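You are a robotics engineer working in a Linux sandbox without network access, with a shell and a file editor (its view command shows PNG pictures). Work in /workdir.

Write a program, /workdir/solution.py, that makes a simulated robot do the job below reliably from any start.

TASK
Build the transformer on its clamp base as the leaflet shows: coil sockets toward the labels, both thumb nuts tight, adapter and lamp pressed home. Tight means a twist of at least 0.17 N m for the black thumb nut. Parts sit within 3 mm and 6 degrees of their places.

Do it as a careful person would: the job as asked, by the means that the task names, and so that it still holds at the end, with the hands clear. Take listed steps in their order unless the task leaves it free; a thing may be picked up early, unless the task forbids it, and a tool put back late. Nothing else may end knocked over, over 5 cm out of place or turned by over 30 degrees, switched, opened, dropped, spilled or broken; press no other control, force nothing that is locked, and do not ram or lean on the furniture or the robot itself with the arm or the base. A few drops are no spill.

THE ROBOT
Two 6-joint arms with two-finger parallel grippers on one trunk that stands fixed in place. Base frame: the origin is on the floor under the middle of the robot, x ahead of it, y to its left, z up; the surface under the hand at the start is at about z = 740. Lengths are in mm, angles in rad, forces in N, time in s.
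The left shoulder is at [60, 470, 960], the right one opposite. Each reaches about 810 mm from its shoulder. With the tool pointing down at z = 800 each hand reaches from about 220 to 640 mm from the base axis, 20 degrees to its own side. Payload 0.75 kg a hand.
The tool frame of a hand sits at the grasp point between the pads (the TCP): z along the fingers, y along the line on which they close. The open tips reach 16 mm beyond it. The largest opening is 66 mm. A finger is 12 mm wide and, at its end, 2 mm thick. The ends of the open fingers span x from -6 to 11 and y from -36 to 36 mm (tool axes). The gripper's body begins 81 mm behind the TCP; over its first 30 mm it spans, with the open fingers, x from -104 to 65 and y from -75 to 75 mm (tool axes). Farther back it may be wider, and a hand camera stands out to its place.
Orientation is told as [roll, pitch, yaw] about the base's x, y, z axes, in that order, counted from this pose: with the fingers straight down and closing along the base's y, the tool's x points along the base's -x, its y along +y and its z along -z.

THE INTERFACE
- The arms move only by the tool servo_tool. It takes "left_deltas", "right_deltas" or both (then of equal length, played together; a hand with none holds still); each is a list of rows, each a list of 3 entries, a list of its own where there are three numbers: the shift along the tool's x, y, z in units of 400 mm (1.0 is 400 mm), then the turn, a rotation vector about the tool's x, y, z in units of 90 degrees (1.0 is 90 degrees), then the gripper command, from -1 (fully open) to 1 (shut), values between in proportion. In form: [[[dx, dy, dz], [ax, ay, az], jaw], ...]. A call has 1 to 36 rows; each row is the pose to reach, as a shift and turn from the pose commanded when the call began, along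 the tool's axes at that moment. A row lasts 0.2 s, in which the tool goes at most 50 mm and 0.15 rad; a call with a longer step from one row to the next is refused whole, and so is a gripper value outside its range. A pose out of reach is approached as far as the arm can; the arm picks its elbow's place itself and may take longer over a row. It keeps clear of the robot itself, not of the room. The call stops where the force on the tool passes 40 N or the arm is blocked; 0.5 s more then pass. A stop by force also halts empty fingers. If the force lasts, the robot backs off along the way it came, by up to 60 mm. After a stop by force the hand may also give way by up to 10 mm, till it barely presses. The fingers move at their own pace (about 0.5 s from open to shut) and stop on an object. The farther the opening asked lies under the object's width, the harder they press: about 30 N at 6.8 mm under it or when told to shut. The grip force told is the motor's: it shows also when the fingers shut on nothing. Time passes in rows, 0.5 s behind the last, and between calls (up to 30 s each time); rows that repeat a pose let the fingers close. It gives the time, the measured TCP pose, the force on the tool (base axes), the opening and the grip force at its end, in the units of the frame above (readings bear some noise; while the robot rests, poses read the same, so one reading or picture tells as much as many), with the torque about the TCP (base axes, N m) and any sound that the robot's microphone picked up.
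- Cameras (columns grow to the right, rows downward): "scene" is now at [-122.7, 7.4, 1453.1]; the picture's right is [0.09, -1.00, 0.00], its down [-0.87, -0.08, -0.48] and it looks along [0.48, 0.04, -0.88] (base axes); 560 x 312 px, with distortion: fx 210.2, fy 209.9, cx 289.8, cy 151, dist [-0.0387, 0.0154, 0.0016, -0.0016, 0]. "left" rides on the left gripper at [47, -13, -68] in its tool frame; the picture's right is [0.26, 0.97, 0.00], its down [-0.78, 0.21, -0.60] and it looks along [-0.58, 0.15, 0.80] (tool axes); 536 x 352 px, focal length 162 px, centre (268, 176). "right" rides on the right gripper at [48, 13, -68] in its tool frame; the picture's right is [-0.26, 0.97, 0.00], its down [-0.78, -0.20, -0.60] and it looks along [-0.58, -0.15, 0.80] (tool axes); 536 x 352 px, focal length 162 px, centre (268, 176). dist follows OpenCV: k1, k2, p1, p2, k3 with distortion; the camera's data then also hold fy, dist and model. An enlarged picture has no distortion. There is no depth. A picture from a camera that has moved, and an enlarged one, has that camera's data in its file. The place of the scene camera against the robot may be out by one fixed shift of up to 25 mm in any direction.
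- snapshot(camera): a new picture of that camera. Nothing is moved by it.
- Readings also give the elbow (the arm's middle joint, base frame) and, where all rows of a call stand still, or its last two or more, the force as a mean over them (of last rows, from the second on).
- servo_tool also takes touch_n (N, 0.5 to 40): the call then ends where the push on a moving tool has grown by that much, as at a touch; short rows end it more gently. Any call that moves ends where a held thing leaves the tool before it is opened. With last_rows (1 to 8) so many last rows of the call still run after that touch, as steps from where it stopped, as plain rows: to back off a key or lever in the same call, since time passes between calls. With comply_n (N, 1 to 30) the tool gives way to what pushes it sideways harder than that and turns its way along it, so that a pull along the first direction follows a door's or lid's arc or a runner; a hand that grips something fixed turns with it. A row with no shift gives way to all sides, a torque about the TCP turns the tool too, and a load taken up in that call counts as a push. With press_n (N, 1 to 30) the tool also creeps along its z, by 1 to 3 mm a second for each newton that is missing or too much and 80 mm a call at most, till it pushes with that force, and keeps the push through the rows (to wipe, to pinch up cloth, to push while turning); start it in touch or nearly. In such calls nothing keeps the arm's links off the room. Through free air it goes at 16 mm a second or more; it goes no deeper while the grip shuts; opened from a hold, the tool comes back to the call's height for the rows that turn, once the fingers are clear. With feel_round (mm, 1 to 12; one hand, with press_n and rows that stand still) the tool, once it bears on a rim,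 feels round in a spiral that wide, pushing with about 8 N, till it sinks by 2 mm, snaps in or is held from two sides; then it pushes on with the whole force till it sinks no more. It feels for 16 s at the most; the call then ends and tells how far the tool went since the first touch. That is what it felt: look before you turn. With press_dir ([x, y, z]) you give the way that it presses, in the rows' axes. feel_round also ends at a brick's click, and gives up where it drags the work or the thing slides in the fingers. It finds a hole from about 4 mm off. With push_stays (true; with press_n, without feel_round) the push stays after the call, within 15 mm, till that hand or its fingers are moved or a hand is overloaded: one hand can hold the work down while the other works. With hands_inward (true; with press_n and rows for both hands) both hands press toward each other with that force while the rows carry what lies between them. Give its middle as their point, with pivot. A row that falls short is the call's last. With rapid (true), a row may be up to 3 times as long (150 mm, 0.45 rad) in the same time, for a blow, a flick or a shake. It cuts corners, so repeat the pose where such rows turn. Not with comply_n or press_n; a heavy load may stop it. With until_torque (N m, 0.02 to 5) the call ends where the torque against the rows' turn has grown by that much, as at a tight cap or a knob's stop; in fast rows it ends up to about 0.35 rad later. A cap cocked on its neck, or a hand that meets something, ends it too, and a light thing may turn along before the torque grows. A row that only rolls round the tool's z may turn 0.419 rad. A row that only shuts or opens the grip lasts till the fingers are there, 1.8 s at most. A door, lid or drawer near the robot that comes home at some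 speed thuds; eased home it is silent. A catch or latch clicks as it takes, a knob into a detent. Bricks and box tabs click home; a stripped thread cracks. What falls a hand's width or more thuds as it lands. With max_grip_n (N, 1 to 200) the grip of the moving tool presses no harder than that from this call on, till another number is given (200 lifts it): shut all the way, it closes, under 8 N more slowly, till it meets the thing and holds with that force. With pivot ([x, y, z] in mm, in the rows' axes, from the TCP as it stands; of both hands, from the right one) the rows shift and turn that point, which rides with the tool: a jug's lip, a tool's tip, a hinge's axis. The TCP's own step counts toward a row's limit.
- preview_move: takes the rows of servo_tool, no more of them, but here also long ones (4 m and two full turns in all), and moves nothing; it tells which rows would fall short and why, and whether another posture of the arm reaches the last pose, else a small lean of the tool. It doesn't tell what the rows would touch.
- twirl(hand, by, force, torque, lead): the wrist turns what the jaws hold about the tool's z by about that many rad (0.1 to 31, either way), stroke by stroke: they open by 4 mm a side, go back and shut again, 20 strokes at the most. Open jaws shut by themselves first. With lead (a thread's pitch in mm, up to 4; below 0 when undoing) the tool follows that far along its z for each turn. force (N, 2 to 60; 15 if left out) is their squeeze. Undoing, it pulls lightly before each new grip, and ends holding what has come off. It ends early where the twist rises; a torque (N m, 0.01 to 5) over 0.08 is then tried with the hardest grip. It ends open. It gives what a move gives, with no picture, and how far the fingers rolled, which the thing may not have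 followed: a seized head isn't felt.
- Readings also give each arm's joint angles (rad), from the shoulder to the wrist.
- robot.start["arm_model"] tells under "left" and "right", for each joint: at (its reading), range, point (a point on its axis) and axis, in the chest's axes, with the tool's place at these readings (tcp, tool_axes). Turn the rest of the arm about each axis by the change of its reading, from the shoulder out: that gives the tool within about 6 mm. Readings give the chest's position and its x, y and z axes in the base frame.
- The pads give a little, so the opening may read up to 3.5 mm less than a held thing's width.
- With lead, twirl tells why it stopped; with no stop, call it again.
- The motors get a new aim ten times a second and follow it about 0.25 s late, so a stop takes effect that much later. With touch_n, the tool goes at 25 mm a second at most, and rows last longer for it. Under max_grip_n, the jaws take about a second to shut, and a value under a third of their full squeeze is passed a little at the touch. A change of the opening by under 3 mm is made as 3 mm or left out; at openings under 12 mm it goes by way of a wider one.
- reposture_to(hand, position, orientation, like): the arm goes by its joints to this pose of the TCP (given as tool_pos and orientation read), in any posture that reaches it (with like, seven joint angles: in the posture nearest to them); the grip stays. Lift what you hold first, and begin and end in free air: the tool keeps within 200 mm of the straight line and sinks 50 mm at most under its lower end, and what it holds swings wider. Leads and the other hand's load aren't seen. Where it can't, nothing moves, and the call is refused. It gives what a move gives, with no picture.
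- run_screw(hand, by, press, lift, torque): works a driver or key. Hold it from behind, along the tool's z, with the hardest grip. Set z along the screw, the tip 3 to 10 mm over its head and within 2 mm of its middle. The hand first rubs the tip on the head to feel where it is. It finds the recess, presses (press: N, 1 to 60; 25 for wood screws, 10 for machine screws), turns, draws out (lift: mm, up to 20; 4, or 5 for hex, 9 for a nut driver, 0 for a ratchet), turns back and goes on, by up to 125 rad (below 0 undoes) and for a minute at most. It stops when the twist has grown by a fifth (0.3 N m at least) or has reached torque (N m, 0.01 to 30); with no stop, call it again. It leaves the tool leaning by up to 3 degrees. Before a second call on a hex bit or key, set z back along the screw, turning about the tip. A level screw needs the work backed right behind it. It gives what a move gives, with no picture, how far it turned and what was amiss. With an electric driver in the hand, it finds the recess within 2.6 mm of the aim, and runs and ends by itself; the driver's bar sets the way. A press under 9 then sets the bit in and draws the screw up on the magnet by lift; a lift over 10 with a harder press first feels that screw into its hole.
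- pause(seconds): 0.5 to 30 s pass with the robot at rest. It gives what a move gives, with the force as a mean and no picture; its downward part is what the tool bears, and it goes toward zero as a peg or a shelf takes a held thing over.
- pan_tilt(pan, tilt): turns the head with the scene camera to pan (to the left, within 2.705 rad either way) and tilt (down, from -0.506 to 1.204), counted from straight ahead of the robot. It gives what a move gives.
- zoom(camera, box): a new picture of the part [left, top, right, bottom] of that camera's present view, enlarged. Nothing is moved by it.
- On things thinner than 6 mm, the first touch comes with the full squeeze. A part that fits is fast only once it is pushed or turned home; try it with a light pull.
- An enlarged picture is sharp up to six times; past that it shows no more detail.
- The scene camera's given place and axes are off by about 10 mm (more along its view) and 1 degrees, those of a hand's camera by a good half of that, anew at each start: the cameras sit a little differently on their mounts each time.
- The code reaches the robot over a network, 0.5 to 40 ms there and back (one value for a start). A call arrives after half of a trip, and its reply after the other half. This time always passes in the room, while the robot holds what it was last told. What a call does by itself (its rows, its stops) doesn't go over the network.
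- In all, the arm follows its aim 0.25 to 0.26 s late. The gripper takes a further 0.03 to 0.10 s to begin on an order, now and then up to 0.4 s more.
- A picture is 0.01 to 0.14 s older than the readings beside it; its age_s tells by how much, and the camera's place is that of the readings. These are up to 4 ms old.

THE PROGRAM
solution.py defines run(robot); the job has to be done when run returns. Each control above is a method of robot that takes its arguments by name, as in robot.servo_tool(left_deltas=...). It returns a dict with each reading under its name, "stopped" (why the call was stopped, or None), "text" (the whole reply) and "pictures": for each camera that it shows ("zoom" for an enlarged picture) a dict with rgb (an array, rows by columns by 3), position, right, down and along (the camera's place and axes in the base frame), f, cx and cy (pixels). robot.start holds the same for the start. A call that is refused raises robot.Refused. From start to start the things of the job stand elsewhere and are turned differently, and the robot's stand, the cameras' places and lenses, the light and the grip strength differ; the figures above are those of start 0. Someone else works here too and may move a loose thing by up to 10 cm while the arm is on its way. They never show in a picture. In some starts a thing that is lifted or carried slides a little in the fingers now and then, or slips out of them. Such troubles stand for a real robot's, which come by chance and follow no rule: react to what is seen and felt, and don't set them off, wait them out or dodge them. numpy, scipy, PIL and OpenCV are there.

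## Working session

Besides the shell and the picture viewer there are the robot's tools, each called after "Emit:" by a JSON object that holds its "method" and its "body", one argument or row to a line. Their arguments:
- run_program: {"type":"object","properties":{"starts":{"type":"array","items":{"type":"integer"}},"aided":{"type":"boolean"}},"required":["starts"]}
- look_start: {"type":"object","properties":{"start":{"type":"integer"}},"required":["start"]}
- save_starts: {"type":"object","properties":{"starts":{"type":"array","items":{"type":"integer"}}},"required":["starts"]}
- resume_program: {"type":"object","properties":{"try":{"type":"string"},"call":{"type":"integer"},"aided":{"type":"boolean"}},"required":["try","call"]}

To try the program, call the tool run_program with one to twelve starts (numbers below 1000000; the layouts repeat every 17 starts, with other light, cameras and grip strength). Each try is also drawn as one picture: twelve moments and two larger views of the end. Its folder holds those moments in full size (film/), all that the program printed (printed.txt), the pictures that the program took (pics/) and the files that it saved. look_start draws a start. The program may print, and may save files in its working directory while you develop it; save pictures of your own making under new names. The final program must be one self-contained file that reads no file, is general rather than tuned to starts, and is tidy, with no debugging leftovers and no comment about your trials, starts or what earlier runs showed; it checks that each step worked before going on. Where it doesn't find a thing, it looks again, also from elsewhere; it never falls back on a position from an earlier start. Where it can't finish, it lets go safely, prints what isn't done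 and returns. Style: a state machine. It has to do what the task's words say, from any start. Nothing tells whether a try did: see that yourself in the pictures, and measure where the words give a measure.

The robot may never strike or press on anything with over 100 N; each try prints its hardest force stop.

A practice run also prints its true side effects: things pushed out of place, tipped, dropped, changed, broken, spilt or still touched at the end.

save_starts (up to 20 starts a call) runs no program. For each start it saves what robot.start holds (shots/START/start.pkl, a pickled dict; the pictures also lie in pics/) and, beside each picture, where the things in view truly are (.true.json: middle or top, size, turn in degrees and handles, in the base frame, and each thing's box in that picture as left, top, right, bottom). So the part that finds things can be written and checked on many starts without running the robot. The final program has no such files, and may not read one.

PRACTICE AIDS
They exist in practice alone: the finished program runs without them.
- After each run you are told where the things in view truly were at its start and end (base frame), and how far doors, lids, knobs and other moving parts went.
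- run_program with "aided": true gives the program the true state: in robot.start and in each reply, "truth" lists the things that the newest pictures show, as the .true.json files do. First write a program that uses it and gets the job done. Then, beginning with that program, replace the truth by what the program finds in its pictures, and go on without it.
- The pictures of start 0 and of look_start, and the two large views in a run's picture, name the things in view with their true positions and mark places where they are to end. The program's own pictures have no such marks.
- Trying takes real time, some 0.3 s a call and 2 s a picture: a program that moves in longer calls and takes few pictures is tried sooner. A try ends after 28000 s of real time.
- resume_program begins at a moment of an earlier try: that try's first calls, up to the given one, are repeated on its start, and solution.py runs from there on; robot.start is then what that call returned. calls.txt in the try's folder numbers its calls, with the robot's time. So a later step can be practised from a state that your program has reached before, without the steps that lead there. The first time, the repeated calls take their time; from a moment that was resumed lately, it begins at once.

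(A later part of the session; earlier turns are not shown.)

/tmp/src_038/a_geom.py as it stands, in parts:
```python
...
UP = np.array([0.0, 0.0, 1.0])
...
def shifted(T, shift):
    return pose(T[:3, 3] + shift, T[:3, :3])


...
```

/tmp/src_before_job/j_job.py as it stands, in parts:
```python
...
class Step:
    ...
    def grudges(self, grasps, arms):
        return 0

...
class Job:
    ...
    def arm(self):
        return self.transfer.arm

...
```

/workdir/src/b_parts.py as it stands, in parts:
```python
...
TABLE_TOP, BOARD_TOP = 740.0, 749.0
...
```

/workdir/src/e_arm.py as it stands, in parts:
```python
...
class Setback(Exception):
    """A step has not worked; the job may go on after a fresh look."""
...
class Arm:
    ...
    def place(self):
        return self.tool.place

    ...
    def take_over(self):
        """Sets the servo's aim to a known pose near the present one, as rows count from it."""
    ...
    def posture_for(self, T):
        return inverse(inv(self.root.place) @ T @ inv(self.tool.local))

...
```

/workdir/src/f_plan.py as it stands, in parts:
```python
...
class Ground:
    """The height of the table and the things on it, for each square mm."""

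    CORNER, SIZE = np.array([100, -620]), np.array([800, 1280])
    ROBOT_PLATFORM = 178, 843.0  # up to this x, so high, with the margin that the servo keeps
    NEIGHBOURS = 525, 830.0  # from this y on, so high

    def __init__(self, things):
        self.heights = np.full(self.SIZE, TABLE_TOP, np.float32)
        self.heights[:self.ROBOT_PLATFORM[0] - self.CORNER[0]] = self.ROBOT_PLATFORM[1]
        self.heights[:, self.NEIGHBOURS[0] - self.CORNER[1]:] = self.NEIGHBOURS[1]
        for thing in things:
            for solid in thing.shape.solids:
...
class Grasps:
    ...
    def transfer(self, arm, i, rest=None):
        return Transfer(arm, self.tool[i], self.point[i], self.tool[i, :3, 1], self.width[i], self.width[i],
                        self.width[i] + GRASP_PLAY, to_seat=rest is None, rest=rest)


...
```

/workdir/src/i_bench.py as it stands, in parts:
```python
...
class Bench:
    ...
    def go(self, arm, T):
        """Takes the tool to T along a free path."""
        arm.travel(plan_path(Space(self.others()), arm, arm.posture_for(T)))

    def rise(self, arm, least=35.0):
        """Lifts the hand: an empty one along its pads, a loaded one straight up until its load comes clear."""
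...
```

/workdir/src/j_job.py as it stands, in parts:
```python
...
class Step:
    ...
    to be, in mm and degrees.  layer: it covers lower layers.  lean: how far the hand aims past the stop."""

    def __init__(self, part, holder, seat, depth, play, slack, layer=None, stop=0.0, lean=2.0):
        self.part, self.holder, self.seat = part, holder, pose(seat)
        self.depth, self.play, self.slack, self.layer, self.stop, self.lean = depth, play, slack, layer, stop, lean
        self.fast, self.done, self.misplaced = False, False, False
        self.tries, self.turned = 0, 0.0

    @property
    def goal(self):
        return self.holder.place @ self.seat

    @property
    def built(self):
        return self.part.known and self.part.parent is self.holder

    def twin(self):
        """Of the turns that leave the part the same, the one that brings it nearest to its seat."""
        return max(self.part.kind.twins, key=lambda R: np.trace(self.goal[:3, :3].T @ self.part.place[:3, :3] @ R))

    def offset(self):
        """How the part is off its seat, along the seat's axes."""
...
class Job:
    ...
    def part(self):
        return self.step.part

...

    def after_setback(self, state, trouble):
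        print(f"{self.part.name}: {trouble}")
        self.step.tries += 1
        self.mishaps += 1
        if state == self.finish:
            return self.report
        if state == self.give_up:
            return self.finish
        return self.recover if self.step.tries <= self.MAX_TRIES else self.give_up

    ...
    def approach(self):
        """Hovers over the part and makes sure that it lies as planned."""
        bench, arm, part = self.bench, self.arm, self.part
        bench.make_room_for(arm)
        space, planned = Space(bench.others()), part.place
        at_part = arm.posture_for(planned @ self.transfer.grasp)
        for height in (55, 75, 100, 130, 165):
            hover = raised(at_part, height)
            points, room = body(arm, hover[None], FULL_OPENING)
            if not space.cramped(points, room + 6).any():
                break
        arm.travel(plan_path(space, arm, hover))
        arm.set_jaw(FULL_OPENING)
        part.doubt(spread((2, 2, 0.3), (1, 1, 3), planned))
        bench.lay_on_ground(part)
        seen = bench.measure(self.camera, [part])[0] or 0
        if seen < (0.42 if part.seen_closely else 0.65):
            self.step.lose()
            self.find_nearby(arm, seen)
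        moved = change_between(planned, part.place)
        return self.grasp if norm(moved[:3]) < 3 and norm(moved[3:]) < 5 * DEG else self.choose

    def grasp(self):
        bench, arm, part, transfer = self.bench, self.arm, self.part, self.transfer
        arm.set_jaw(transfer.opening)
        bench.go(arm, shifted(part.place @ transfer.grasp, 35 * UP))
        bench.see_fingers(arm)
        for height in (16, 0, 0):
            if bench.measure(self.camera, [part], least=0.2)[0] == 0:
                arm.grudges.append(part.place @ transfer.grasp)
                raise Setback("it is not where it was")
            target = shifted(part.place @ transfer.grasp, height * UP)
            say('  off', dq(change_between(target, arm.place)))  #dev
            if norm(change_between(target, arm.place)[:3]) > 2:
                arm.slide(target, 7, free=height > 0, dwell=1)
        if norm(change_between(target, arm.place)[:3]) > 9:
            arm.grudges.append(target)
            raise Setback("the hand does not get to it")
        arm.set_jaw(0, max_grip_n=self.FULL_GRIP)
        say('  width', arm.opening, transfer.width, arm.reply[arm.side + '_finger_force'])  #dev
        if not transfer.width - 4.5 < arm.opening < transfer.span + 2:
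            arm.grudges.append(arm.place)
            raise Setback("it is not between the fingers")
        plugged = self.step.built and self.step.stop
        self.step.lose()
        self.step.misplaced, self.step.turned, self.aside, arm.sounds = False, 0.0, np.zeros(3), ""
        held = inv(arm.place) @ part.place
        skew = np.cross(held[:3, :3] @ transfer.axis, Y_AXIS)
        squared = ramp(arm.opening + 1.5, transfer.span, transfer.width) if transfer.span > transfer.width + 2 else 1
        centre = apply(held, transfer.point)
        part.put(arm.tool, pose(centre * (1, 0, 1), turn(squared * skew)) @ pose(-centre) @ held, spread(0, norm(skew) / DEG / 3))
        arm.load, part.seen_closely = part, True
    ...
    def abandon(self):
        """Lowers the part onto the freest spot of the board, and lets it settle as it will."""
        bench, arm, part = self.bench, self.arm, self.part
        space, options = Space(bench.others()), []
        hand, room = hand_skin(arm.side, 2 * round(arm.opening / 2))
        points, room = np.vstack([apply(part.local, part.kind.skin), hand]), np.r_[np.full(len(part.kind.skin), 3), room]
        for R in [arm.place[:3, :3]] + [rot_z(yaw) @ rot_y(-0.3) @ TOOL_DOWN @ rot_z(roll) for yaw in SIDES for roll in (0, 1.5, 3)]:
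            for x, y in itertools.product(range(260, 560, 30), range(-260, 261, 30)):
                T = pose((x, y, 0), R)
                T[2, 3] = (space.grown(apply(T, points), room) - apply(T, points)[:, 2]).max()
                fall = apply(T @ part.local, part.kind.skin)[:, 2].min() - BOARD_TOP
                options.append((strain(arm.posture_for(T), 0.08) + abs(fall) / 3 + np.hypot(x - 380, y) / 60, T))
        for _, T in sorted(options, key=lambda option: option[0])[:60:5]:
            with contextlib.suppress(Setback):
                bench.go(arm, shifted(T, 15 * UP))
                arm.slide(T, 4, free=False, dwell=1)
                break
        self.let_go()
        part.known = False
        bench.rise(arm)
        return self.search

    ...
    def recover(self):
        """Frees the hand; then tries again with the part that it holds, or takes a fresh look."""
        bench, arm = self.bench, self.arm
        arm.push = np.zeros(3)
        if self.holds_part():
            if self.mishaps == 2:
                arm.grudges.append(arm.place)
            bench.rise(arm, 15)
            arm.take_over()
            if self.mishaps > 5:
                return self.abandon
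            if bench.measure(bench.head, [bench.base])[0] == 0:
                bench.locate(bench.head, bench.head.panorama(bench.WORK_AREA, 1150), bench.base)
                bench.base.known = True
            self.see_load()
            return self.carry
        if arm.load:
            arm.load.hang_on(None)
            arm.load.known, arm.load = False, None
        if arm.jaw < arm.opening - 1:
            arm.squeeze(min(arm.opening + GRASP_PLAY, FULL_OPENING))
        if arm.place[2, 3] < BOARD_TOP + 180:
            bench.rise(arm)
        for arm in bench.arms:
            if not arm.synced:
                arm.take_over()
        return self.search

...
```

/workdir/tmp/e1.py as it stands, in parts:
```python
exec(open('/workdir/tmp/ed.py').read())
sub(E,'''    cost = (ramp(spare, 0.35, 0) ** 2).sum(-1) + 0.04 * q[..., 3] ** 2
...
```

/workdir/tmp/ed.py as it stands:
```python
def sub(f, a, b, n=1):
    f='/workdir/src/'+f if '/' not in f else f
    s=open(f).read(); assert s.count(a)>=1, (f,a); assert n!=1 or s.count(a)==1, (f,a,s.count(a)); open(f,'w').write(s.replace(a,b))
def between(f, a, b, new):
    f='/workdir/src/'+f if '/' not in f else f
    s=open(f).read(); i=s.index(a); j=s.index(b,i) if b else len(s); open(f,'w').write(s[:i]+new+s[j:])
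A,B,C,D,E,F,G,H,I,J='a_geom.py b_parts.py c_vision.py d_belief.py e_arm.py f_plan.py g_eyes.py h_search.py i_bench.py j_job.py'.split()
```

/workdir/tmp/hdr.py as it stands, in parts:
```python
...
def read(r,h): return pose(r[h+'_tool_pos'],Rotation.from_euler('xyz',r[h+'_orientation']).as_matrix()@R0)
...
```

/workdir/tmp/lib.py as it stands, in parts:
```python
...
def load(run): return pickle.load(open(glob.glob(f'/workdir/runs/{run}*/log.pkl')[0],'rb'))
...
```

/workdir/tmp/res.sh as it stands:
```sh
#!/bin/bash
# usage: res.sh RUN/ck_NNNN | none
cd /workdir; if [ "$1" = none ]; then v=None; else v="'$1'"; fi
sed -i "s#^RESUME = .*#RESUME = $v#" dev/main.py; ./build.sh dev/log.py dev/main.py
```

```bash
cd /workdir; cat > tmp/p1.py <<'E'
exec(open('/workdir/tmp/ed.py').read())
sub(F,'ROBOT_PLATFORM = 178, 843.0','ROBOT_PLATFORM = 180, 849.0')
sub(J,'''        self.mishaps += 1
        if state == self.finish:''','''        self.mishaps += 1
        if state in (self.approach, self.grasp):
            self.arm.grudges.append(self.target)
        if state == self.finish:''')
sub(J,'''                arm.grudges.append(part.place @ transfer.grasp)
''','')
sub(J,'''            arm.grudges.append(target)
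''','')
sub(J,'''            arm.grudges.append(arm.place)
            raise Setback("it is not between the fingers")
        plugged''','''            raise Setback("it is not between the fingers")
        plugged''')
sub(J,'''    def after_setback(self''','''    @property
    def target(self):
        """The tool's pose at which it takes the part."""
        return self.part.place @ self.transfer.grasp

    def after_setback(self''')
sub(J,'at_part = arm.posture_for(planned @ self.transfer.grasp)','at_part = arm.posture_for(self.target)')
sub(J,'bench.go(arm, shifted(part.place @ transfer.grasp, 35 * UP))','bench.go(arm, shifted(self.target, 35 * UP))')
sub(J,'target = shifted(part.place @ transfer.grasp, height * UP)','target = shifted(self.target, height * UP)')
sub(J,'''        if arm.place[2, 3] < BOARD_TOP + 180:
            bench.rise(arm)
''','''        if arm.place[2, 3] < BOARD_TOP + 180:
            with contextlib.suppress(Setback):
                bench.rise(arm)
''')
sub(J,'''            bench.rise(arm, 15)
            arm.take_over()
            if self.mishaps > 5:''','''            with contextlib.suppress(Setback):
                bench.rise(arm, 15)
            arm.take_over()
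            if self.mishaps > 5:''')
E
python tmp/p1.py; sed -i 's/^MAX_CALLS = .*/MAX_CALLS = 2600/' dev/main.py; tmp/res.sh none; cat tmp/tplan.py | head -30; time python tmp/tplan.py 9 0 1 3 5 10 2>&1 | cut -c1-200 | tail -30
```

```text
2731 solution.py
exec(open('/workdir/tmp/lib2.py').read())
NAMES={'horseshoe core':CORE,'iron yoke':YOKE,'clamp bar':BAR,'blue coil':BLUE_COIL,'red coil':RED_COIL,'black thumb nut':NUT,'coax adapter':ADAPTER,'white lamp module':LAMP,'clamp base':BASE,'transformer kit board':BOARD,'transformer leaflet':LEAFLET}
def layout(s):
    st=pickle.load(open(f'/workdir/shots/{s}/start.pkl','rb')); rb=type('R',(),dict(start=st)); job=Job(rb); b=job.bench
    found=pickle.load(open(f'/workdir/tmp/found{s}.pkl','rb'))
    for n,T in found:
        th=next(t for t in b.things if t.kind is NAMES[n] and not t.known); th.known=True; th.local=T
    G=Ground([b.board])
    for t in b.things[3:]:
        if t.known and not (t.kind is ADAPTER and t.local[2,2]>.9):
            T=G.settle(t.kind,t.local)[0]
            if abs(T[2,3]-t.local[2,3])<4: t.local=T
    if not os.environ.get('FOUND'):
      tt=json.load(open(f'/workdir/shots/{s}/pics/000_scene.true.json'))['things']
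      for t in tt:
        if t['name'] in('coax adapter','white lamp module','clamp bar'):
            th=next(x for x in b.things if x.kind is NAMES[t['name']]); R=rot_z(t['yaw']*DEG)@(rot_x(90*DEG) if t['tilt']>45 else LEVEL)
            if norm(th.middle-t['centre'])>4: th.local=pose(t['centre']-R@th.shape.middle,R); th.local=G.settle(th.kind,th.local)[0] if t['tilt']>45 else th.local
    for a in b.arms: a.joints.read=a.posture_for(pose((300,SHOULDERS[a.side][1],1080),TOOL_DOWN))
    return job
def plan(job,st,paths=True):
    b=job.bench; txt=st.part.name.split()[-1][:4]+':'
    if not st.part.known: return txt+'UNKNOWN'
    for k in range(4):
        sp=Space(b.others(st.part)); tr=plan_transfer(sp,b.arms,st) or plan_removal(sp,b.arms,st.part)
        if tr is None: txt+='FAIL'; break
        arm=tr.arm; A=st.part.place@tr.grasp
        if tr.to_seat:
            goals=np.array([st.goal@pose(rotation=tw)@tr.grasp for tw in st.part.kind.twins]); c=posture_costs(sp,arm,goals,st.part.kind.weight,tr.width+RELEASE_PLAY,st.depth+14)+st.awkwardness(goals); Z=goals[c.argmin()]; h=st.depth+16
        else:
0 6 s core:L21>22  coil:R8>7 L0>0  coil:R15>14 L7>7  yoke:L0>0  bar:L0>0  nut:L37>37  nut:R14>15  adap:R19>7 L52>37  lamp:L37>52 
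1 4 s core:L38>37!15.4/0.78  coil:R52>52  coil:R35>30  yoke:[skew 15 w20/23]L23!14.9/1.03>23 L37>37  bar:L30>29  nut:R45>45  nut:R14>15  adap:R37>52  lamp:R30>60 
3 11 s core:[skew 15 w20/25]R36!17.1/1.04>36(fold 0s) R14!15.5/0.99>75(fold 0s)  coil:R22>22  coil:R30>30  yoke:L29>29  bar:L30>29  nut:R7>7 R52>37  nut:R0>0  adap:R37>52  lamp:R7>7 R52>37 
5 10 s core:L7>7  coil:L45>44  coil:R29>30  yoke:L14>15  bar:L0>0  nut:R22>22 L0>0  nut:R15>15  adap:R7>7 L52>37  lamp:R7>7 R59>30 
10 4 s core:L30!15.2/0.75>30(fold 0s)  coil:R7>7 L7>7  coil:L53>52  yoke:L0>0  bar:L7>7  nut:L22>22  nut:R30>30  adap:R8>0 L59>30  lamp:[skew 12 w34/37]NOREST[ 630.5 -104.4  762.6 -128.5  -73.7  -43.1
real	0m34.851s
user	0m34.420s
sys	0m0.792s
```

Emit:
{"method": "run_program", "body": {
  "starts": [64,65,66,67,68,69,70,71,72,73,74,78],
  "aided": true
}}

```text
start 64: the program ran to its end; ended at 909 s after 773 calls; force stops 0; side effects: none; picture: runs/042_start64/film.png
truly, at the start (base frame, mm): horseshoe core middle [450.0, 265.0, 784.0], turned -90.0 degrees; iron yoke middle [314.0, 242.0, 759.0], turned 110.0 degrees; clamp bar middle [522.0, 265.0, 764.0], turned -90.0 degrees; blue coil middle [417.0, -158.0, 771.0], turned 5.0 degrees; red coil middle [541.0, -272.0, 767.0], turned 150.0 degrees; black thumb nut middle [626.0, -100.0, 747.0], turned -115.0 degrees; black thumb nut middle [345.0, -170.0, 756.0], turned 90.0 degrees; coax adapter middle [389.0, -257.0, 750.0], turned -173.0 degrees; white lamp module middle [489.0, -115.0, 757.0], turned 109.0 degrees; clamp base middle [445.0, 70.0, 813.0], turned -90.0 degrees; transformer kit board middle [435.0, 70.0, 754.0], turned -90.0 degrees; transformer leaflet middle [737.0, 191.0, 873.0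], turned -102.0 degrees
truly, at the end (base frame, mm): horseshoe core middle [445.0, 70.0, 798.0], turned 90.0 degrees; iron yoke middle [446.0, 69.0, 843.0], turned -90.0 degrees; clamp bar middle [445.0, 70.0, 858.0], turned 90.0 degrees; blue coil middle [432.0, 105.0, 805.0], turned -91.0 degrees; red coil middle [432.0, 34.0, 805.0], turned -90.0 degrees; black thumb nut middle [445.0, 152.0, 871.0], turned -94.0 degrees; black thumb nut middle [445.0, -12.0, 871.0], turned -172.0 degrees; coax adapter middle [408.0, 106.0, 815.0], turned 89.0 degrees; white lamp module middle [408.0, 33.0, 817.0], turned 90.0 degrees; orange resistor module middle [528.0, 598.0, 767.0], turned -90.0 degrees; brown resistor module middle [529.0, 643.0, 767.0], turned -90.0 degrees; link module middle [579.0, 598.0, 767.0], turned -90.0 degrees; transistor module middle [529.0, 688.0, 767.0], turned -90.0 degrees
The transformer is built.

start 65: the program ran to its end; ended at 872 s after 770 calls; force stops 0; side effects: none; picture: runs/042_start65/film.png
truly, at the start (base frame, mm): horseshoe core middle [305.0, 121.0, 784.0], turned -93.0 degrees; iron yoke middle [598.0, 86.0, 750.0], turned -94.0 degrees; clamp bar middle [522.0, 165.0, 764.0], turned -90.0 degrees; blue coil middle [433.0, -280.0, 771.0], turned -90.0 degrees; red coil middle [590.0, -309.0, 768.0], turned 56.0 degrees; black thumb nut middle [304.0, -27.0, 756.0], turned -131.0 degrees; black thumb nut middle [345.0, -270.0, 756.0], turned 90.0 degrees; coax adapter middle [475.0, -353.0, 754.0], turned 137.0 degrees; white lamp module middle [289.0, -279.0, 754.0], turned 126.0 degrees; clamp base middle [445.0, -30.0, 813.0], turned -90.0 degrees; transformer kit board middle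 [435.0, -30.0, 754.0], turned -90.0 degrees; transformer leaflet middle [727.0, 92.0, 873.0], turned -89.0 degrees
truly, at the end (base frame, mm): horseshoe core middle [445.0, -30.0, 798.0], turned 90.0 degrees; iron yoke middle [444.0, -30.0, 843.0], turned -90.0 degrees; clamp bar middle [445.0, -29.0, 858.0], turned -90.0 degrees; blue coil middle [432.0, 4.0, 805.0], turned -90.0 degrees; red coil middle [433.0, -66.0, 805.0], turned -89.0 degrees; black thumb nut middle [445.0, 53.0, 871.0], turned -177.0 degrees; black thumb nut middle [445.0, -111.0, 871.0], turned -63.0 degrees; coax adapter middle [408.0, 4.0, 815.0], turned 90.0 degrees; white lamp module middle [409.0, -66.0, 817.0], turned 91.0 degrees; orange resistor module middle [528.0, 498.0, 767.0], turned -90.0 degrees; brown resistor module middle [528.0, 543.0, 767.0], turned -90.0 degrees; transistor module middle [528.0, 588.0, 767.0], turned -90.0 degrees; link module middle [579.0, 498.0, 767.0], turned -90.0 degrees; link module middle [579.0, 543.0, 767.0], turned -90.0 degrees; orange resistor module middle [579.0, 588.0, 767.0], turned -90.0 degrees
bar: the left arm was stopped: stopped in row 6 (left hand): the held thing left the tool; the commanded pose is now the measured one
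The transformer is built.

start 66: the program ran to its end; ended at 1062 s after 941 calls; force stops 0; side effects: none; picture: runs/042_start66/film.png
truly, at the start (base frame, mm): horseshoe core middle [620.0, 308.0, 750.0], turned 87.0 degrees; iron yoke middle [397.0, 285.0, 759.0], turned -73.0 degrees; clamp bar middle [522.0, 265.0, 764.0], turned -90.0 degrees; blue coil middle [411.0, -174.0, 771.0], turned -98.0 degrees; red coil middle [362.0, -92.0, 771.0], turned -82.0 degrees; black thumb nut middle [302.0, 156.0, 756.0], turned 57.0 degrees; black thumb nut middle [332.0, -260.0, 747.0], turned 123.0 degrees; coax adapter middle [431.0, -250.0, 754.0], turned -14.0 degrees; white lamp module middle [600.0, -170.0, 748.0], turned -3.0 degrees; clamp base middle [445.0, 70.0, 813.0], turned -90.0 degrees; transformer kit board middle [435.0, 70.0, 754.0], turned -90.0 degrees; transformer leaflet middle [752.0, 136.0, 873.0], turned -97.0 degrees
truly, at the end (base frame, mm): horseshoe core middle [445.0, 70.0, 798.0], turned 89.0 degrees; iron yoke middle [446.0, 70.0, 843.0], turned 90.0 degrees; clamp bar middle [445.0, 70.0, 858.0], turned 90.0 degrees; blue coil middle [433.0, 105.0, 805.0], turned -91.0 degrees; red coil middle [432.0, 34.0, 805.0], turned -90.0 degrees; black thumb nut middle [445.0, 151.0, 871.0], turned 20.0 degrees; black thumb nut middle [445.0, -13.0, 871.0], turned -83.0 degrees; coax adapter middle [408.0, 106.0, 815.0], turned 89.0 degrees; white lamp module middle [408.0, 34.0, 817.0], turned 89.0 degrees; orange resistor module middle [528.0, 598.0, 767.0], turned -90.0 degrees; brown resistor module middle [529.0, 643.0, 767.0], turned -90.0 degrees; link module middle [579.0, 598.0, 767.0], turned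 -90.0 degrees; transistor module middle [529.0, 688.0, 767.0], turned -90.0 degrees
core: the left arm was stopped: stopped in row 6 (left hand): the held thing left the tool; the commanded pose is now the measured one
The transformer is built.

start 67: the program ran to its end; ended at 929 s after 836 calls; force stops 0; side effects: none; picture: runs/042_start67/film.png
truly, at the start (base frame, mm): horseshoe core middle [524.0, 212.0, 784.0], turned 106.0 degrees; iron yoke middle [397.0, 241.0, 759.0], turned -172.0 degrees; clamp bar middle [572.0, 215.0, 764.0], turned -90.0 degrees; blue coil middle [448.0, -209.0, 771.0], turned -33.0 degrees; red coil middle [636.0, -239.0, 769.0], turned 127.0 degrees; black thumb nut middle [313.0, -326.0, 747.0], turned -161.0 degrees; black thumb nut middle [382.0, -238.0, 756.0], turned -93.0 degrees; coax adapter middle [552.0, -302.0, 754.0], turned 40.0 degrees; white lamp module middle [616.0, -316.0, 748.0], turned 75.0 degrees; clamp base middle [495.0, 20.0, 813.0], turned -90.0 degrees; transformer kit board middle [485.0, 20.0, 754.0], turned -90.0 degrees; transformer leaflet middle [747.0, 175.0, 873.0], turned -93.0 degrees
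truly, at the end (base frame, mm): horseshoe core middle [495.0, 20.0, 798.0], turned 90.0 degrees; iron yoke middle [496.0, 20.0, 843.0], turned -90.0 degrees; clamp bar middle [494.0, 20.0, 858.0], turned -90.0 degrees; blue coil middle [482.0, 56.0, 805.0], turned -90.0 degrees; red coil middle [482.0, -15.0, 805.0], turned -90.0 degrees; black thumb nut middle [495.0, -62.0, 871.0], turned 47.0 degrees; black thumb nut middle [495.0, 102.0, 871.0], turned 123.0 degrees; coax adapter middle [458.0, 55.0, 815.0], turned 90.0 degrees; white lamp module middle [458.0, -16.0, 817.0], turned 90.0 degrees; orange resistor module middle [578.0, 548.0, 767.0], turned -90.0 degrees; brown resistor module middle [578.0, 593.0, 767.0], turned -90.0 degrees
The transformer is built.

start 68: the program ran to its end; ended at 996 s after 887 calls; force stops 0; side effects: none; picture: runs/042_start68/film.png
truly, at the start (base frame, mm): horseshoe core middle [450.0, 265.0, 784.0], turned -90.0 degrees; iron yoke middle [334.0, 255.0, 759.0], turned 29.0 degrees; clamp bar middle [522.0, 265.0, 764.0], turned -90.0 degrees; blue coil middle [433.0, -180.0, 771.0], turned -90.0 degrees; red coil middle [437.0, -98.0, 771.0], turned 81.0 degrees; black thumb nut middle [324.0, -232.0, 756.0], turned 83.0 degrees; black thumb nut middle [345.0, -170.0, 756.0], turned 90.0 degrees; coax adapter middle [478.0, -247.0, 755.0], turned -67.0 degrees; white lamp module middle [302.0, -26.0, 757.0], turned 141.0 degrees; clamp base middle [445.0, 70.0, 813.0], turned -90.0 degrees; transformer kit board middle [435.0, 70.0, 754.0], turned -90.0 degrees; transformer leaflet middle [729.0, 134.0, 873.0], turned -86.0 degrees
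truly, at the end (base frame, mm): horseshoe core middle [446.0, 69.0, 798.0], turned 90.0 degrees; iron yoke middle [446.0, 68.0, 843.0], turned 90.0 degrees; clamp bar middle [446.0, 69.0, 858.0], turned 90.0 degrees; blue coil middle [433.0, 105.0, 805.0], turned -90.0 degrees; red coil middle [433.0, 35.0, 805.0], turned -90.0 degrees; black thumb nut middle [445.0, -12.0, 871.0], turned -51.0 degrees; black thumb nut middle [446.0, 152.0, 871.0], turned 40.0 degrees; coax adapter middle [409.0, 105.0, 815.0], turned 90.0 degrees; white lamp module middle [409.0, 35.0, 817.0], turned 90.0 degrees; orange resistor module middle [528.0, 598.0, 767.0], turned -90.0 degrees; brown resistor module middle [528.0, 643.0, 767.0], turned -90.0 degrees; link module middle [579.0, 598.0, 767.0], turned -90.0 degrees; transistor module middle [528.0, 688.0, 767.0], turned -90.0 degrees; link module middle [579.0, 643.0, 767.0], turned -90.0 degrees
red coil: the right arm was stopped: stopped in row 6 (right hand): the held thing left the tool; the commanded pose is now the measured one
adapter: it is not where it was
The transformer is built.

start 69: the program ran to its end; ended at 1008 s after 985 calls; force stops 0; side effects: none; picture: runs/042_start69/film.png
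truly, at the start (base frame, mm): horseshoe core middle [308.0, -2.0, 775.0], turned 85.0 degrees; iron yoke middle [640.0, 185.0, 750.0], turned -91.0 degrees; clamp bar middle [572.0, 215.0, 764.0], turned -90.0 degrees; blue coil middle [482.0, -230.0, 771.0], turned -90.0 degrees; red coil middle [355.0, -307.0, 769.0], turned -31.0 degrees; black thumb nut middle [488.0, -173.0, 756.0], turned -48.0 degrees; black thumb nut middle [395.0, -220.0, 756.0], turned 90.0 degrees; coax adapter middle [446.0, -328.0, 748.0], turned 158.0 degrees; white lamp module middle [644.0, -246.0, 748.0], turned -44.0 degrees; clamp base middle [495.0, 20.0, 813.0], turned -90.0 degrees; transformer kit board middle [485.0, 20.0, 754.0], turned -90.0 degrees
truly, at the end (base frame, mm): horseshoe core middle [495.0, 20.0, 798.0], turned 90.0 degrees; iron yoke middle [496.0, 19.0, 843.0], turned -90.0 degrees; clamp bar middle [496.0, 20.0, 858.0], turned -90.0 degrees; blue coil middle [483.0, 54.0, 805.0], turned -89.0 degrees; red coil middle [483.0, -16.0, 805.0], turned -90.0 degrees; black thumb nut middle [495.0, 102.0, 871.0], turned -114.0 degrees; black thumb nut middle [495.0, -62.0, 871.0], turned -148.0 degrees; coax adapter middle [458.0, 54.0, 815.0], turned 91.0 degrees; white lamp module middle [459.0, -16.0, 817.0], turned 90.0 degrees; orange resistor module middle [578.0, 548.0, 767.0], turned -90.0 degrees; brown resistor module middle [579.0, 593.0, 767.0], turned -90.0 degrees; transistor module middle [579.0, 638.0, 767.0], turned -90.0 degrees
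lamp: it comes down on the rim
lamp: it comes down on the rim
The transformer is built.

start 70: the program ran to its end; ended at 874 s after 790 calls; force stops 0; side effects: none; picture: runs/042_start70/film.png
truly, at the start (base frame, mm): horseshoe core middle [500.0, 215.0, 784.0], turned -90.0 degrees; iron yoke middle [323.0, 224.0, 750.0], turned -76.0 degrees; clamp bar middle [572.0, 215.0, 764.0], turned -90.0 degrees; blue coil middle [469.0, -227.0, 771.0], turned 136.0 degrees; red coil middle [635.0, -190.0, 768.0], turned 180.0 degrees; black thumb nut middle [353.0, -153.0, 756.0], turned 128.0 degrees; black thumb nut middle [384.0, -262.0, 756.0], turned -161.0 degrees; coax adapter middle [575.0, -241.0, 779.0], turned -90.0 degrees; white lamp module middle [647.0, -281.0, 748.0], turned -111.0 degrees; clamp base middle [495.0, 20.0, 813.0], turned -90.0 degrees; transformer kit board middle [485.0, 20.0, 754.0], turned -90.0 degrees
truly, at the end (base frame, mm): horseshoe core middle [495.0, 19.0, 798.0], turned -90.0 degrees; iron yoke middle [496.0, 19.0, 843.0], turned 90.0 degrees; clamp bar middle [495.0, 19.0, 858.0], turned -90.0 degrees; blue coil middle [483.0, 54.0, 805.0], turned -90.0 degrees; red coil middle [483.0, -16.0, 805.0], turned -90.0 degrees; black thumb nut middle [495.0, 102.0, 871.0], turned 75.0 degrees; black thumb nut middle [495.0, -62.0, 871.0], turned 84.0 degrees; coax adapter middle [459.0, 54.0, 815.0], turned -90.0 degrees; white lamp module middle [459.0, -16.0, 817.0], turned 90.0 degrees; orange resistor module middle [578.0, 548.0, 767.0], turned -90.0 degrees; brown resistor module middle [579.0, 593.0, 767.0], turned -90.0 degrees
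The transformer is built.

start 71: the program ran to its end; ended at 820 s after 717 calls; force stops 0; side effects: none; picture: runs/042_start71/film.png
truly, at the start (base frame, mm): horseshoe core middle [613.0, -40.0, 750.0], turned -87.0 degrees; iron yoke middle [408.0, 176.0, 759.0], turned 161.0 degrees; clamp bar middle [522.0, 165.0, 764.0], turned -90.0 degrees; blue coil middle [432.0, -280.0, 771.0], turned -90.0 degrees; red coil middle [655.0, -188.0, 762.0], turned -157.0 degrees; black thumb nut middle [272.0, -159.0, 747.0], turned 11.0 degrees; black thumb nut middle [345.0, -270.0, 756.0], turned 90.0 degrees; coax adapter middle [370.0, -336.0, 757.0], turned -126.0 degrees; white lamp module middle [559.0, -206.0, 757.0], turned 77.0 degrees; clamp base middle [445.0, -30.0, 813.0], turned -90.0 degrees; transformer kit board middle [435.0, -30.0, 754.0], turned -90.0 degrees; transformer leaflet middle [752.0, 125.0, 873.0], turned -86.0 degrees; blue cloth middle [764.0, -325.0, 763.0], its own corners [[787.0, -283.0, 741.0], [835.0, -395.0, 746.0], [657.0, -360.0, 741.0], [706.0, -201.0, 747.0]], 20% lying open
truly, at the end (base frame, mm): horseshoe core middle [445.0, -30.0, 798.0], turned -90.0 degrees; iron yoke middle [444.0, -30.0, 843.0], turned -90.0 degrees; clamp bar middle [445.0, -31.0, 858.0], turned -90.0 degrees; blue coil middle [432.0, 5.0, 805.0], turned -91.0 degrees; red coil middle [432.0, -66.0, 805.0], turned -90.0 degrees; black thumb nut middle [445.0, 52.0, 871.0], turned -102.0 degrees; black thumb nut middle [445.0, -112.0, 871.0], turned 103.0 degrees; coax adapter middle [408.0, 5.0, 815.0], turned 89.0 degrees; white lamp module middle [408.0, -66.0, 817.0], turned 90.0 degrees; orange resistor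 module middle [528.0, 498.0, 767.0], turned -90.0 degrees; brown resistor module middle [529.0, 543.0, 767.0], turned -90.0 degrees; transistor module middle [529.0, 588.0, 767.0], turned -90.0 degrees; link module middle [579.0, 498.0, 767.0], turned -90.0 degrees; link module middle [580.0, 543.0, 767.0], turned -90.0 degrees; orange resistor module middle [580.0, 588.0, 767.0], turned -90.0 degrees
The transformer is built.

start 72: the program ran to its end; ended at 965 s after 876 calls; force stops 0; side effects: none; picture: runs/042_start72/film.png
truly, at the start (base frame, mm): horseshoe core middle [617.0, 148.0, 750.0], turned 93.0 degrees; iron yoke middle [412.0, 285.0, 759.0], turned -108.0 degrees; clamp bar middle [522.0, 265.0, 764.0], turned -90.0 degrees; blue coil middle [432.0, -180.0, 771.0], turned -90.0 degrees; red coil middle [432.0, -95.0, 771.0], turned -90.0 degrees; black thumb nut middle [636.0, -120.0, 747.0], turned -30.0 degrees; black thumb nut middle [345.0, -170.0, 756.0], turned 90.0 degrees; coax adapter middle [461.0, -257.0, 753.0], turned -151.0 degrees; white lamp module middle [608.0, -199.0, 748.0], turned 150.0 degrees; clamp base middle [445.0, 70.0, 813.0], turned -90.0 degrees; transformer kit board middle [435.0, 70.0, 754.0], turned -90.0 degrees
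truly, at the end (base frame, mm): horseshoe core middle [445.0, 70.0, 798.0], turned 90.0 degrees; iron yoke middle [447.0, 70.0, 843.0], turned -89.0 degrees; clamp bar middle [446.0, 70.0, 858.0], turned 90.0 degrees; blue coil middle [433.0, 106.0, 805.0], turned -91.0 degrees; red coil middle [432.0, 35.0, 805.0], turned -90.0 degrees; black thumb nut middle [445.0, 152.0, 871.0], turned -103.0 degrees; black thumb nut middle [445.0, -12.0, 871.0], turned -84.0 degrees; coax adapter middle [409.0, 106.0, 815.0], turned 89.0 degrees; white lamp module middle [408.0, 34.0, 817.0], turned 90.0 degrees; orange resistor module middle [528.0, 598.0, 767.0], turned -90.0 degrees; brown resistor module middle [529.0, 643.0, 767.0], turned -90.0 degrees; link module middle [579.0, 598.0, 767.0], turned -90.0 degrees; transistor module middle [529.0, 688.0, 767.0], turned -90.0 degrees
core: the left arm was stopped: stopped in row 10 (left hand): the held thing left the tool; the commanded pose is now the measured one
lamp: it jams in the sockets
The transformer is built.

start 73: the program ran to its end; ended at 830 s after 733 calls; force stops 0; side effects: none; picture: runs/042_start73/film.png
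truly, at the start (base frame, mm): horseshoe core middle [400.0, 315.0, 784.0], turned -90.0 degrees; iron yoke middle [275.0, 347.0, 759.0], turned 105.0 degrees; clamp bar middle [472.0, 315.0, 764.0], turned -90.0 degrees; blue coil middle [382.0, -130.0, 771.0], turned -90.0 degrees; red coil middle [382.0, -45.0, 771.0], turned -90.0 degrees; black thumb nut middle [504.0, -50.0, 756.0], turned 75.0 degrees; black thumb nut middle [295.0, -120.0, 756.0], turned 90.0 degrees; coax adapter middle [398.0, -233.0, 748.0], turned 82.0 degrees; white lamp module middle [450.0, -51.0, 757.0], turned -47.0 degrees; transformer leaflet middle [659.0, 282.0, 873.0], turned -84.0 degrees; clamp base middle [395.0, 120.0, 813.0], turned -90.0 degrees; transformer kit board middle [385.0, 120.0, 754.0], turned -90.0 degrees; orange resistor module middle [478.0, 648.0, 767.0], turned -90.0 degrees; link module middle [529.0, 648.0, 767.0], turned -90.0 degrees; transistor module middle [580.0, 648.0, 767.0], turned -90.0 degrees; brown resistor module middle [479.0, 693.0, 767.0], turned -90.0 degrees
truly, at the end (base frame, mm): horseshoe core middle [394.0, 119.0, 798.0], turned 90.0 degrees; iron yoke middle [393.0, 119.0, 843.0], turned 90.0 degrees; clamp bar middle [395.0, 120.0, 858.0], turned -90.0 degrees; blue coil middle [382.0, 155.0, 805.0], turned -90.0 degrees; red coil middle [382.0, 84.0, 805.0], turned -90.0 degrees; black thumb nut middle [395.0, 202.0, 871.0], turned 29.0 degrees; black thumb nut middle [395.0, 38.0, 871.0], turned -86.0 degrees; coax adapter middle [357.0, 156.0, 815.0], turned 90.0 degrees; white lamp module middle [358.0, 83.0, 817.0], turned 90.0 degrees; orange resistor module middle [478.0, 648.0, 767.0], turned -90.0 degrees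; brown resistor module middle [479.0, 693.0, 767.0], turned -90.0 degrees; link module middle [529.0, 648.0, 767.0], turned -90.0 degrees; link module middle [530.0, 693.0, 767.0], turned -90.0 degrees; transistor module middle [479.0, 738.0, 767.0], turned -90.0 degrees
core: the left arm was stopped: stopped in row 5 (left hand): the held thing left the tool; the commanded pose is now the measured one
The transformer is built.

start 74: the program ran to its end; ended at 961 s after 849 calls; force stops 0; side effects: none; picture: runs/042_start74/film.png
truly, at the start (base frame, mm): horseshoe core middle [431.0, 292.0, 784.0], turned 91.0 degrees; iron yoke middle [326.0, 249.0, 759.0], turned 22.0 degrees; clamp bar middle [522.0, 265.0, 764.0], turned -90.0 degrees; blue coil middle [432.0, -180.0, 771.0], turned -90.0 degrees; red coil middle [480.0, -94.0, 771.0], turned 178.0 degrees; black thumb nut middle [298.0, -296.0, 747.0], turned 159.0 degrees; black thumb nut middle [335.0, -213.0, 756.0], turned 73.0 degrees; coax adapter middle [509.0, -234.0, 757.0], turned 88.0 degrees; white lamp module middle [593.0, -123.0, 748.0], turned -164.0 degrees; clamp base middle [445.0, 70.0, 813.0], turned -90.0 degrees; transformer kit board middle [435.0, 70.0, 754.0], turned -90.0 degrees; transformer leaflet middle [745.0, 170.0, 873.0], turned -90.0 degrees
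truly, at the end (base frame, mm): horseshoe core middle [444.0, 70.0, 798.0], turned -90.0 degrees; iron yoke middle [446.0, 70.0, 843.0], turned -89.0 degrees; clamp bar middle [444.0, 70.0, 858.0], turned 90.0 degrees; blue coil middle [431.0, 105.0, 805.0], turned -90.0 degrees; red coil middle [432.0, 34.0, 805.0], turned -89.0 degrees; black thumb nut middle [444.0, -12.0, 871.0], turned 44.0 degrees; black thumb nut middle [444.0, 152.0, 871.0], turned 146.0 degrees; coax adapter middle [407.0, 106.0, 815.0], turned 90.0 degrees; white lamp module middle [408.0, 34.0, 817.0], turned 91.0 degrees; orange resistor module middle [528.0, 598.0, 767.0], turned -90.0 degrees; brown resistor module middle [529.0, 643.0, 767.0], turned -90.0 degrees; link module middle [579.0, 598.0, 767.0], turned -90.0 degrees; transistor module middle [529.0, 688.0, 767.0], turned -90.0 degrees
The transformer is built.

start 78: the program ran to its end; ended at 972 s after 863 calls; force stops 0; side effects: none; picture: runs/042_start78/film.png
truly, at the start (base frame, mm): horseshoe core middle [634.0, 253.0, 775.0], turned 89.0 degrees; iron yoke middle [490.0, 316.0, 759.0], turned 33.0 degrees; clamp bar middle [572.0, 315.0, 764.0], turned -90.0 degrees; blue coil middle [476.0, -127.0, 771.0], turned 2.0 degrees; red coil middle [482.0, -45.0, 771.0], turned -90.0 degrees; black thumb nut middle [365.0, -62.0, 756.0], turned 45.0 degrees; black thumb nut middle [407.0, -110.0, 756.0], turned -18.0 degrees; coax adapter middle [490.0, -188.0, 757.0], turned 165.0 degrees; white lamp module middle [633.0, -94.0, 754.0], turned -20.0 degrees; clamp base middle [495.0, 120.0, 813.0], turned -90.0 degrees; transformer kit board middle [485.0, 120.0, 754.0], turned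 -90.0 degrees; transformer leaflet middle [783.0, 199.0, 873.0], turned -84.0 degrees
truly, at the end (base frame, mm): horseshoe core middle [495.0, 120.0, 798.0], turned 89.0 degrees; iron yoke middle [496.0, 120.0, 843.0], turned 89.0 degrees; clamp bar middle [495.0, 120.0, 858.0], turned -91.0 degrees; blue coil middle [482.0, 156.0, 805.0], turned -91.0 degrees; red coil middle [482.0, 86.0, 805.0], turned -91.0 degrees; black thumb nut middle [495.0, 202.0, 871.0], turned -48.0 degrees; black thumb nut middle [494.0, 38.0, 871.0], turned -125.0 degrees; coax adapter middle [458.0, 157.0, 815.0], turned 89.0 degrees; white lamp module middle [458.0, 87.0, 817.0], turned 89.0 degrees
The transformer is built.
```

```bash
cd /workdir; sed -n 1,120p src/b_parts.py; ls runs/042_start70 runs/042_start70/film
```

```text
# ---------------------------------------------------------------------------
# The kit. On the board and the base, x runs from the blue label to the red
# one and the labels lie toward -y.
# ---------------------------------------------------------------------------

TABLE_TOP, BOARD_TOP = 740.0, 749.0
POST_X, LEG_X, PIN_X, SOCKET_Y = 82.0, 35.0, 9.5, -36.5
POCKET_FLOOR, STUD_TOP = 14.0, 128.0
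SIDES = (-1, 1)
LEVEL = np.eye(3)
HALF_TURN = [LEVEL, rot_z(np.pi)]
BRICK_TURNS = HALF_TURN + [rot_x(np.pi), rot_y(np.pi)]
X_AXIS, Y_AXIS, Z_AXIS = np.eye(3)


class Kind:
    """A sort of thing.

    colours: paints by which it is found.  rests: turns in which it can lie on a table.
    twins: turns that leave it the same.  grips: (point, closing axis, width, cost).
    poor_grips: those that serve only to move it."""

    def __init__(self, shape, colours, rests=(LEVEL,), twins=(LEVEL,), grips=(), poor_grips=(), weight=0.0,
                 balance=(0, 0, 0)):
        self.shape, self.colours, self.rests, self.twins = shape, colours, rests, twins
        self.grips, self.poor_grips, self.weight, self.balance = grips, poor_grips, weight, np.array(balance, float)
        _, first = np.unique((shape.point / 4).round(), axis=0, return_index=True)
        boxes = [s.corners for s in shape.solids if not s.smooth]
        self.skin = np.vstack([shape.point[first]] + boxes)


def make_board():
    solids = [box((-310, 310), (-135, 135), (-9, 0), "wood", 0.5), box((185, 285), (74, 106), (0, 20))]
    solids += [box((x - 3.5, x + 3.5), (63, 111), (0, 10)) for x in (-250, -140)]
    return Kind(Shape(solids, step=4), ["wood"])


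def make_leaflet():
    tent = Solid([(x, y, z) for x in (-210, 210) for y, z in ((-134, 0), (134, 0), (0, 265))], "white")
    return Kind(Shape([tent], step=5), ["white"])


def make_base():
    solids = [box((-100, 100), (-52, 52), (0, 12), "navy", 1.0)]
    solids += frame((58.7, 24.4), (45.7, 10.7), (12, 30.7), "navy")
    for side in SIDES:
        solids += [lathe(side * POST_X, 0, [(12, 6), (103.3, 6)], "steel"),
                   lathe(side * POST_X, 0, [(103.3, 2.9), (STUD_TOP - 1, 2.9), (STUD_TOP, 1.9)], "steel")]
    marks = [(rectangle((-95.4, 95.4), (-49.3, -26.7), 12), UP, "white", "navy"),
             (rectangle((-92.2, -4.1), (-46.9, -29.2), 12), UP, "blue", "white"),
             (rectangle((4.1, 92.2), (-46.9, -29.2), 12), UP, "red", "white")]
    return Kind(Shape(solids, marks, step=2), ["navy", "red", "white"])


def make_core():
    solids = [box((-45, 45), (-10, 10), (-35, -15), "iron")]
    solids += [Solid(np.vstack([rectangle((x - r, x + r), (-r, r), z) for z, r in ((-15, 10), (33.8, 10), (35, 8.8))]), "iron")
               for x in (-LEG_X, LEG_X)]
    seams = [(np.array([(side * 25, y, -15), (side * 45, y, -15)]), (0, y / 10, 0), "steel", "steel")
             for side in SIDES for y in (-10, 10)]
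    grips = [((side * LEG_X, 0, z), X_AXIS, 20, 0) for side in SIDES for z in (0, 10, 22)]
    grips += [((x, 0, -25), Z_AXIS, 20, 0.3) for x in (-8, 0, 8)] + [((0, 0, -22), Y_AXIS, 20, 0.5)]
    grips += [((side * LEG_X, 0, 0), Y_AXIS, 20, 0.5) for side in SIDES]
    return Kind(Shape(solids, seams), ["iron"], [LEVEL, rot_x(90 * DEG), rot_y(90 * DEG), rot_x(np.pi)],
                HALF_TURN, grips, weight=5.8, balance=(0, 0, -6.6))


def make_yoke():
    twins = [rot_x(k * 90 * DEG) @ twin for k in range(4) for twin in HALF_TURN]
    grips = [((x, 0, 0), axis, 20, 0) for x in (-24, -12, 0, 12, 24) for axis in (Y_AXIS, Z_AXIS)]
    return Kind(Shape([box((-45, 45), (-10, 10), (-10, 10), "iron", 0.5)]), ["iron"],
                [LEVEL, rot_y(90 * DEG)], twins, grips, weight=2.8)


def make_bar():
    marks = [(circle(side * POST_X, 0, 5 * face, 3.75, 16), face * UP, "steel", "white")
             for side in SIDES for face in SIDES]
    marks += [(rectangle((-92, 92), (-width, width), height * face) @ R.T, face * R[:, 2], "sheen", "steel")
              for R, width, height in ((LEVEL, 11, 5), (rot_x(90 * DEG), 5, 11)) for face in SIDES]
    grips = [((x, 0, 0), axis, width, abs(x) / 60)
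             for x in (-36, -18, 0, 18, 36) for axis, width in ((Y_AXIS, 22), (Z_AXIS, 10))]
    return Kind(Shape([box((-92, 92), (-11, 11), (-5, 5), "steel", 0.5)], marks), ["white"],
                [LEVEL, rot_x(90 * DEG)], BRICK_TURNS, grips, weight=1.1)


def make_coil(colour):
    bore = (10.75, 10.75)
    solids = frame((23, 23), bore, (18.8, 22), colour) + frame((23, 23), bore, (-22, -18.8), colour)
    solids += frame((21.4, 21.4), bore, (-18.8, 18.8), "copper")
    solids += [box((-23, 23), (-48, -23.2), (-22, 0.5), colour, 0.7)]
    marks = [(circle(side * PIN_X, SOCKET_Y, 0.5, radius, 16), UP, inside, outside) for side in SIDES
             for radius, inside, outside in ((2.35, "black", "white"), (3.7, "white", colour))]
    grips = [((0, y, z), X_AXIS, 46, cost) for y, z, cost in ((-4, 16, 0), (-4, 5, 0), (-35, -9, 0.3))]
    grips += [((0, 0, 16), Y_AXIS, 46, 0), ((0, 0, 12), Y_AXIS, 46, 0)]
    grips += [((x, y, 0), Z_AXIS, 44, 0.3) for x, y in ((-16, 0), (16, 0), (0, 16))]
    rests = [LEVEL, rot_x(np.pi), rot_y(90 * DEG), rot_y(-90 * DEG), rot_x(-90 * DEG), rot_x(90 * DEG)]
    return Kind(Shape(solids, marks), [colour, "copper"], rests, [LEVEL], grips, weight=1.2, balance=(0, -4, -1))


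def make_module(colour, paint, head):
    solids = [box((-17, 17), (-8.5, 8.5), (-11, 11), paint, 1.2)] + head
    solids += [lathe(side * PIN_X, 0, [(-26, 0.8), (-24.5, 1.9), (-11, 1.9)], "steel", 12) for side in SIDES]
    grips = [((0, 0, z), X_AXIS, 34, abs(z) / 20) for z in (0, 3)] + [((0, 0, 3), Y_AXIS, 17, 0.3)]
    grips += [((16.5 * x, 8 * y, 0), Z_AXIS, 22, 1.5) for x in SIDES for y in SIDES]
    by_the_pins = [((0, 0, -19), X_AXIS, 22.8, 1.0)]
    return Kind(Shape(solids, step=1), [colour], [rot_x(90 * DEG), rot_y(90 * DEG)], HALF_TURN, grips, by_the_pins, weight=0.2)


def make_adapter():
    return make_module("iron", "iron", [lathe(0, 0, [(11, 6), (14, 6)], "steel"),
                                        lathe(0, 0, [(14, 4.8), (25.3, 4.8)], "steel")])


def make_lamp():
    bulb = [(23 + 6.45 * np.sin(a), 6.45 * np.cos(a)) for a in np.linspace(-1.2, 1.45, 7)]
    return make_module("white", "ivory", [lathe(0, 0, [(11, 5), (17, 5)], "steel"), lathe(0, 0, bulb, "bulb", 16)])


runs/042_start70:
calls.txt
ck_0002_search.pkl
ck_0040_choose.pkl
ck_0062_align.pkl
ck_0090_choose.pkl
ck_0113_choose.pkl
ck_0130_align.pkl
ck_0157_choose.pkl
ck_0174_align.pkl
ck_0202_choose.pkl
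ck_0217_align.pkl
ck_0248_choose.pkl
ck_0262_align.pkl
ck_0289_choose.pkl
ck_0293_choose.pkl
ck_0299_choose.pkl
ck_0315_align.pkl
ck_0345_run_down.pkl
ck_0463_tighten.pkl
ck_0493_choose.pkl
ck_0510_align.pkl
ck_0531_run_down.pkl
ck_0637_tighten.pkl
ck_0684_choose.pkl
ck_0690_choose.pkl
ck_0705_align.pkl
ck_0723_press.pkl
ck_0736_choose.pkl
ck_0753_align.pkl
ck_0772_press.pkl
ck_0789_choose.pkl
film
film.png
fits
log.pkl
pics
printed.txt
solution.py
trace.txt

runs/042_start70/film:
00_0s.png
01_42s.png
02_86s.png
03_113s.png
04_163s.png
05_208s.png
06_299s.png
07_371s.png
08_508s.png
09_633s.png
10_823s.png
11_874s.png
```

```bash
cd /workdir; ls start0/pics pics | head -30; python - <<'E'
import json
t=json.load(open('/workdir/shots/2/pics/000_scene.true.json'))
print(t.keys())
for x in t['things']:
    if 'adapter' in x['name'] or 'lamp' in x['name'] or 'nut' in x['name']: print(x)
E
ls runs/042_start70/pics | tail -12; ls runs/042_start70/fits | tail -12; ls tmp/*.png | head -30
```

```text
pics:

start0/pics:
000_left.json
000_left.png
000_right.json
000_right.png
000_scene.json
000_scene.png
dict_keys(['time_s', 'things'])
{'name': 'clamp bar', 'centre': [572.0, 215.0, 764.0], 'size': [184.0, 22.0, 10.0], 'yaw': -90.0, 'tilt': 0, 'foot_top_z': [759.0, 769.0], 'box': [167, 159, 216, 172]}
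{'name': 'black thumb nut', 'centre': [353.0, -153.0, 756.0], 'size': [25.0, 25.0, 15.0], 'yaw': 128.0, 'tilt': 0, 'foot_top_z': [749.0, 764.0], 'box': [291, 191, 298, 197]}
{'name': 'black thumb nut', 'centre': [384.0, -262.0, 756.0], 'size': [25.0, 25.0, 15.0], 'yaw': -161.0, 'tilt': 0, 'foot_top_z': [749.0, 764.0], 'box': [318, 179, 324, 186]}
{'name': 'coax adapter', 'centre': [575.0, -241.0, 779.0], 'size': [34.0, 17.0, 51.0], 'yaw': -90.0, 'tilt': 0, 'foot_top_z': [754.0, 805.0], 'box': [298, 140, 307, 148]}
{'name': 'white lamp module', 'centre': [647.0, -281.0, 748.0], 'size': [34.0, 17.0, 55.0], 'yaw': -111.0, 'tilt': 90, 'foot_top_z': [740.0, 757.0], 'box': [302, 133, 311, 142]}
{'name': 'clamp base', 'centre': [495.0, 20.0, 813.0], 'size': [200.0, 104.0, 128.0], 'yaw': -90.0, 'tilt': 0, 'foot_top_z': [749.0, 877.0], 'box': [215, 147, 270, 189]}
823_zoom.json
823_zoom.png
824_zoom.json
824_zoom.png
827_zoom.json
827_zoom.png
828_zoom.json
828_zoom.png
833_zoom.json
833_zoom.png
838_zoom.json
838_zoom.png
0785_right_9.pkl
0789_right.jpg
0789_right_0.pkl
0789_right_1.pkl
0789_right_2.pkl
0789_right_3.pkl
0789_right_4.pkl
0789_right_5.pkl
0789_right_6.pkl
0789_right_7.pkl
0789_right_8.pkl
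0789_right_9.pkl
tmp/a.png
```

```bash
cd /workdir; rm -f tmp/a.png; python tools.py tmp/a.png 2 0.8 runs/042_start70/pics/838_zoom.png runs/042_start69/pics/$(ls runs/042_start69/pics | grep png | sort -n | tail -1) start0/pics/000_scene.png; grep -n "leaflet" exp/*.py | head -5
```

```text
(no output)
```

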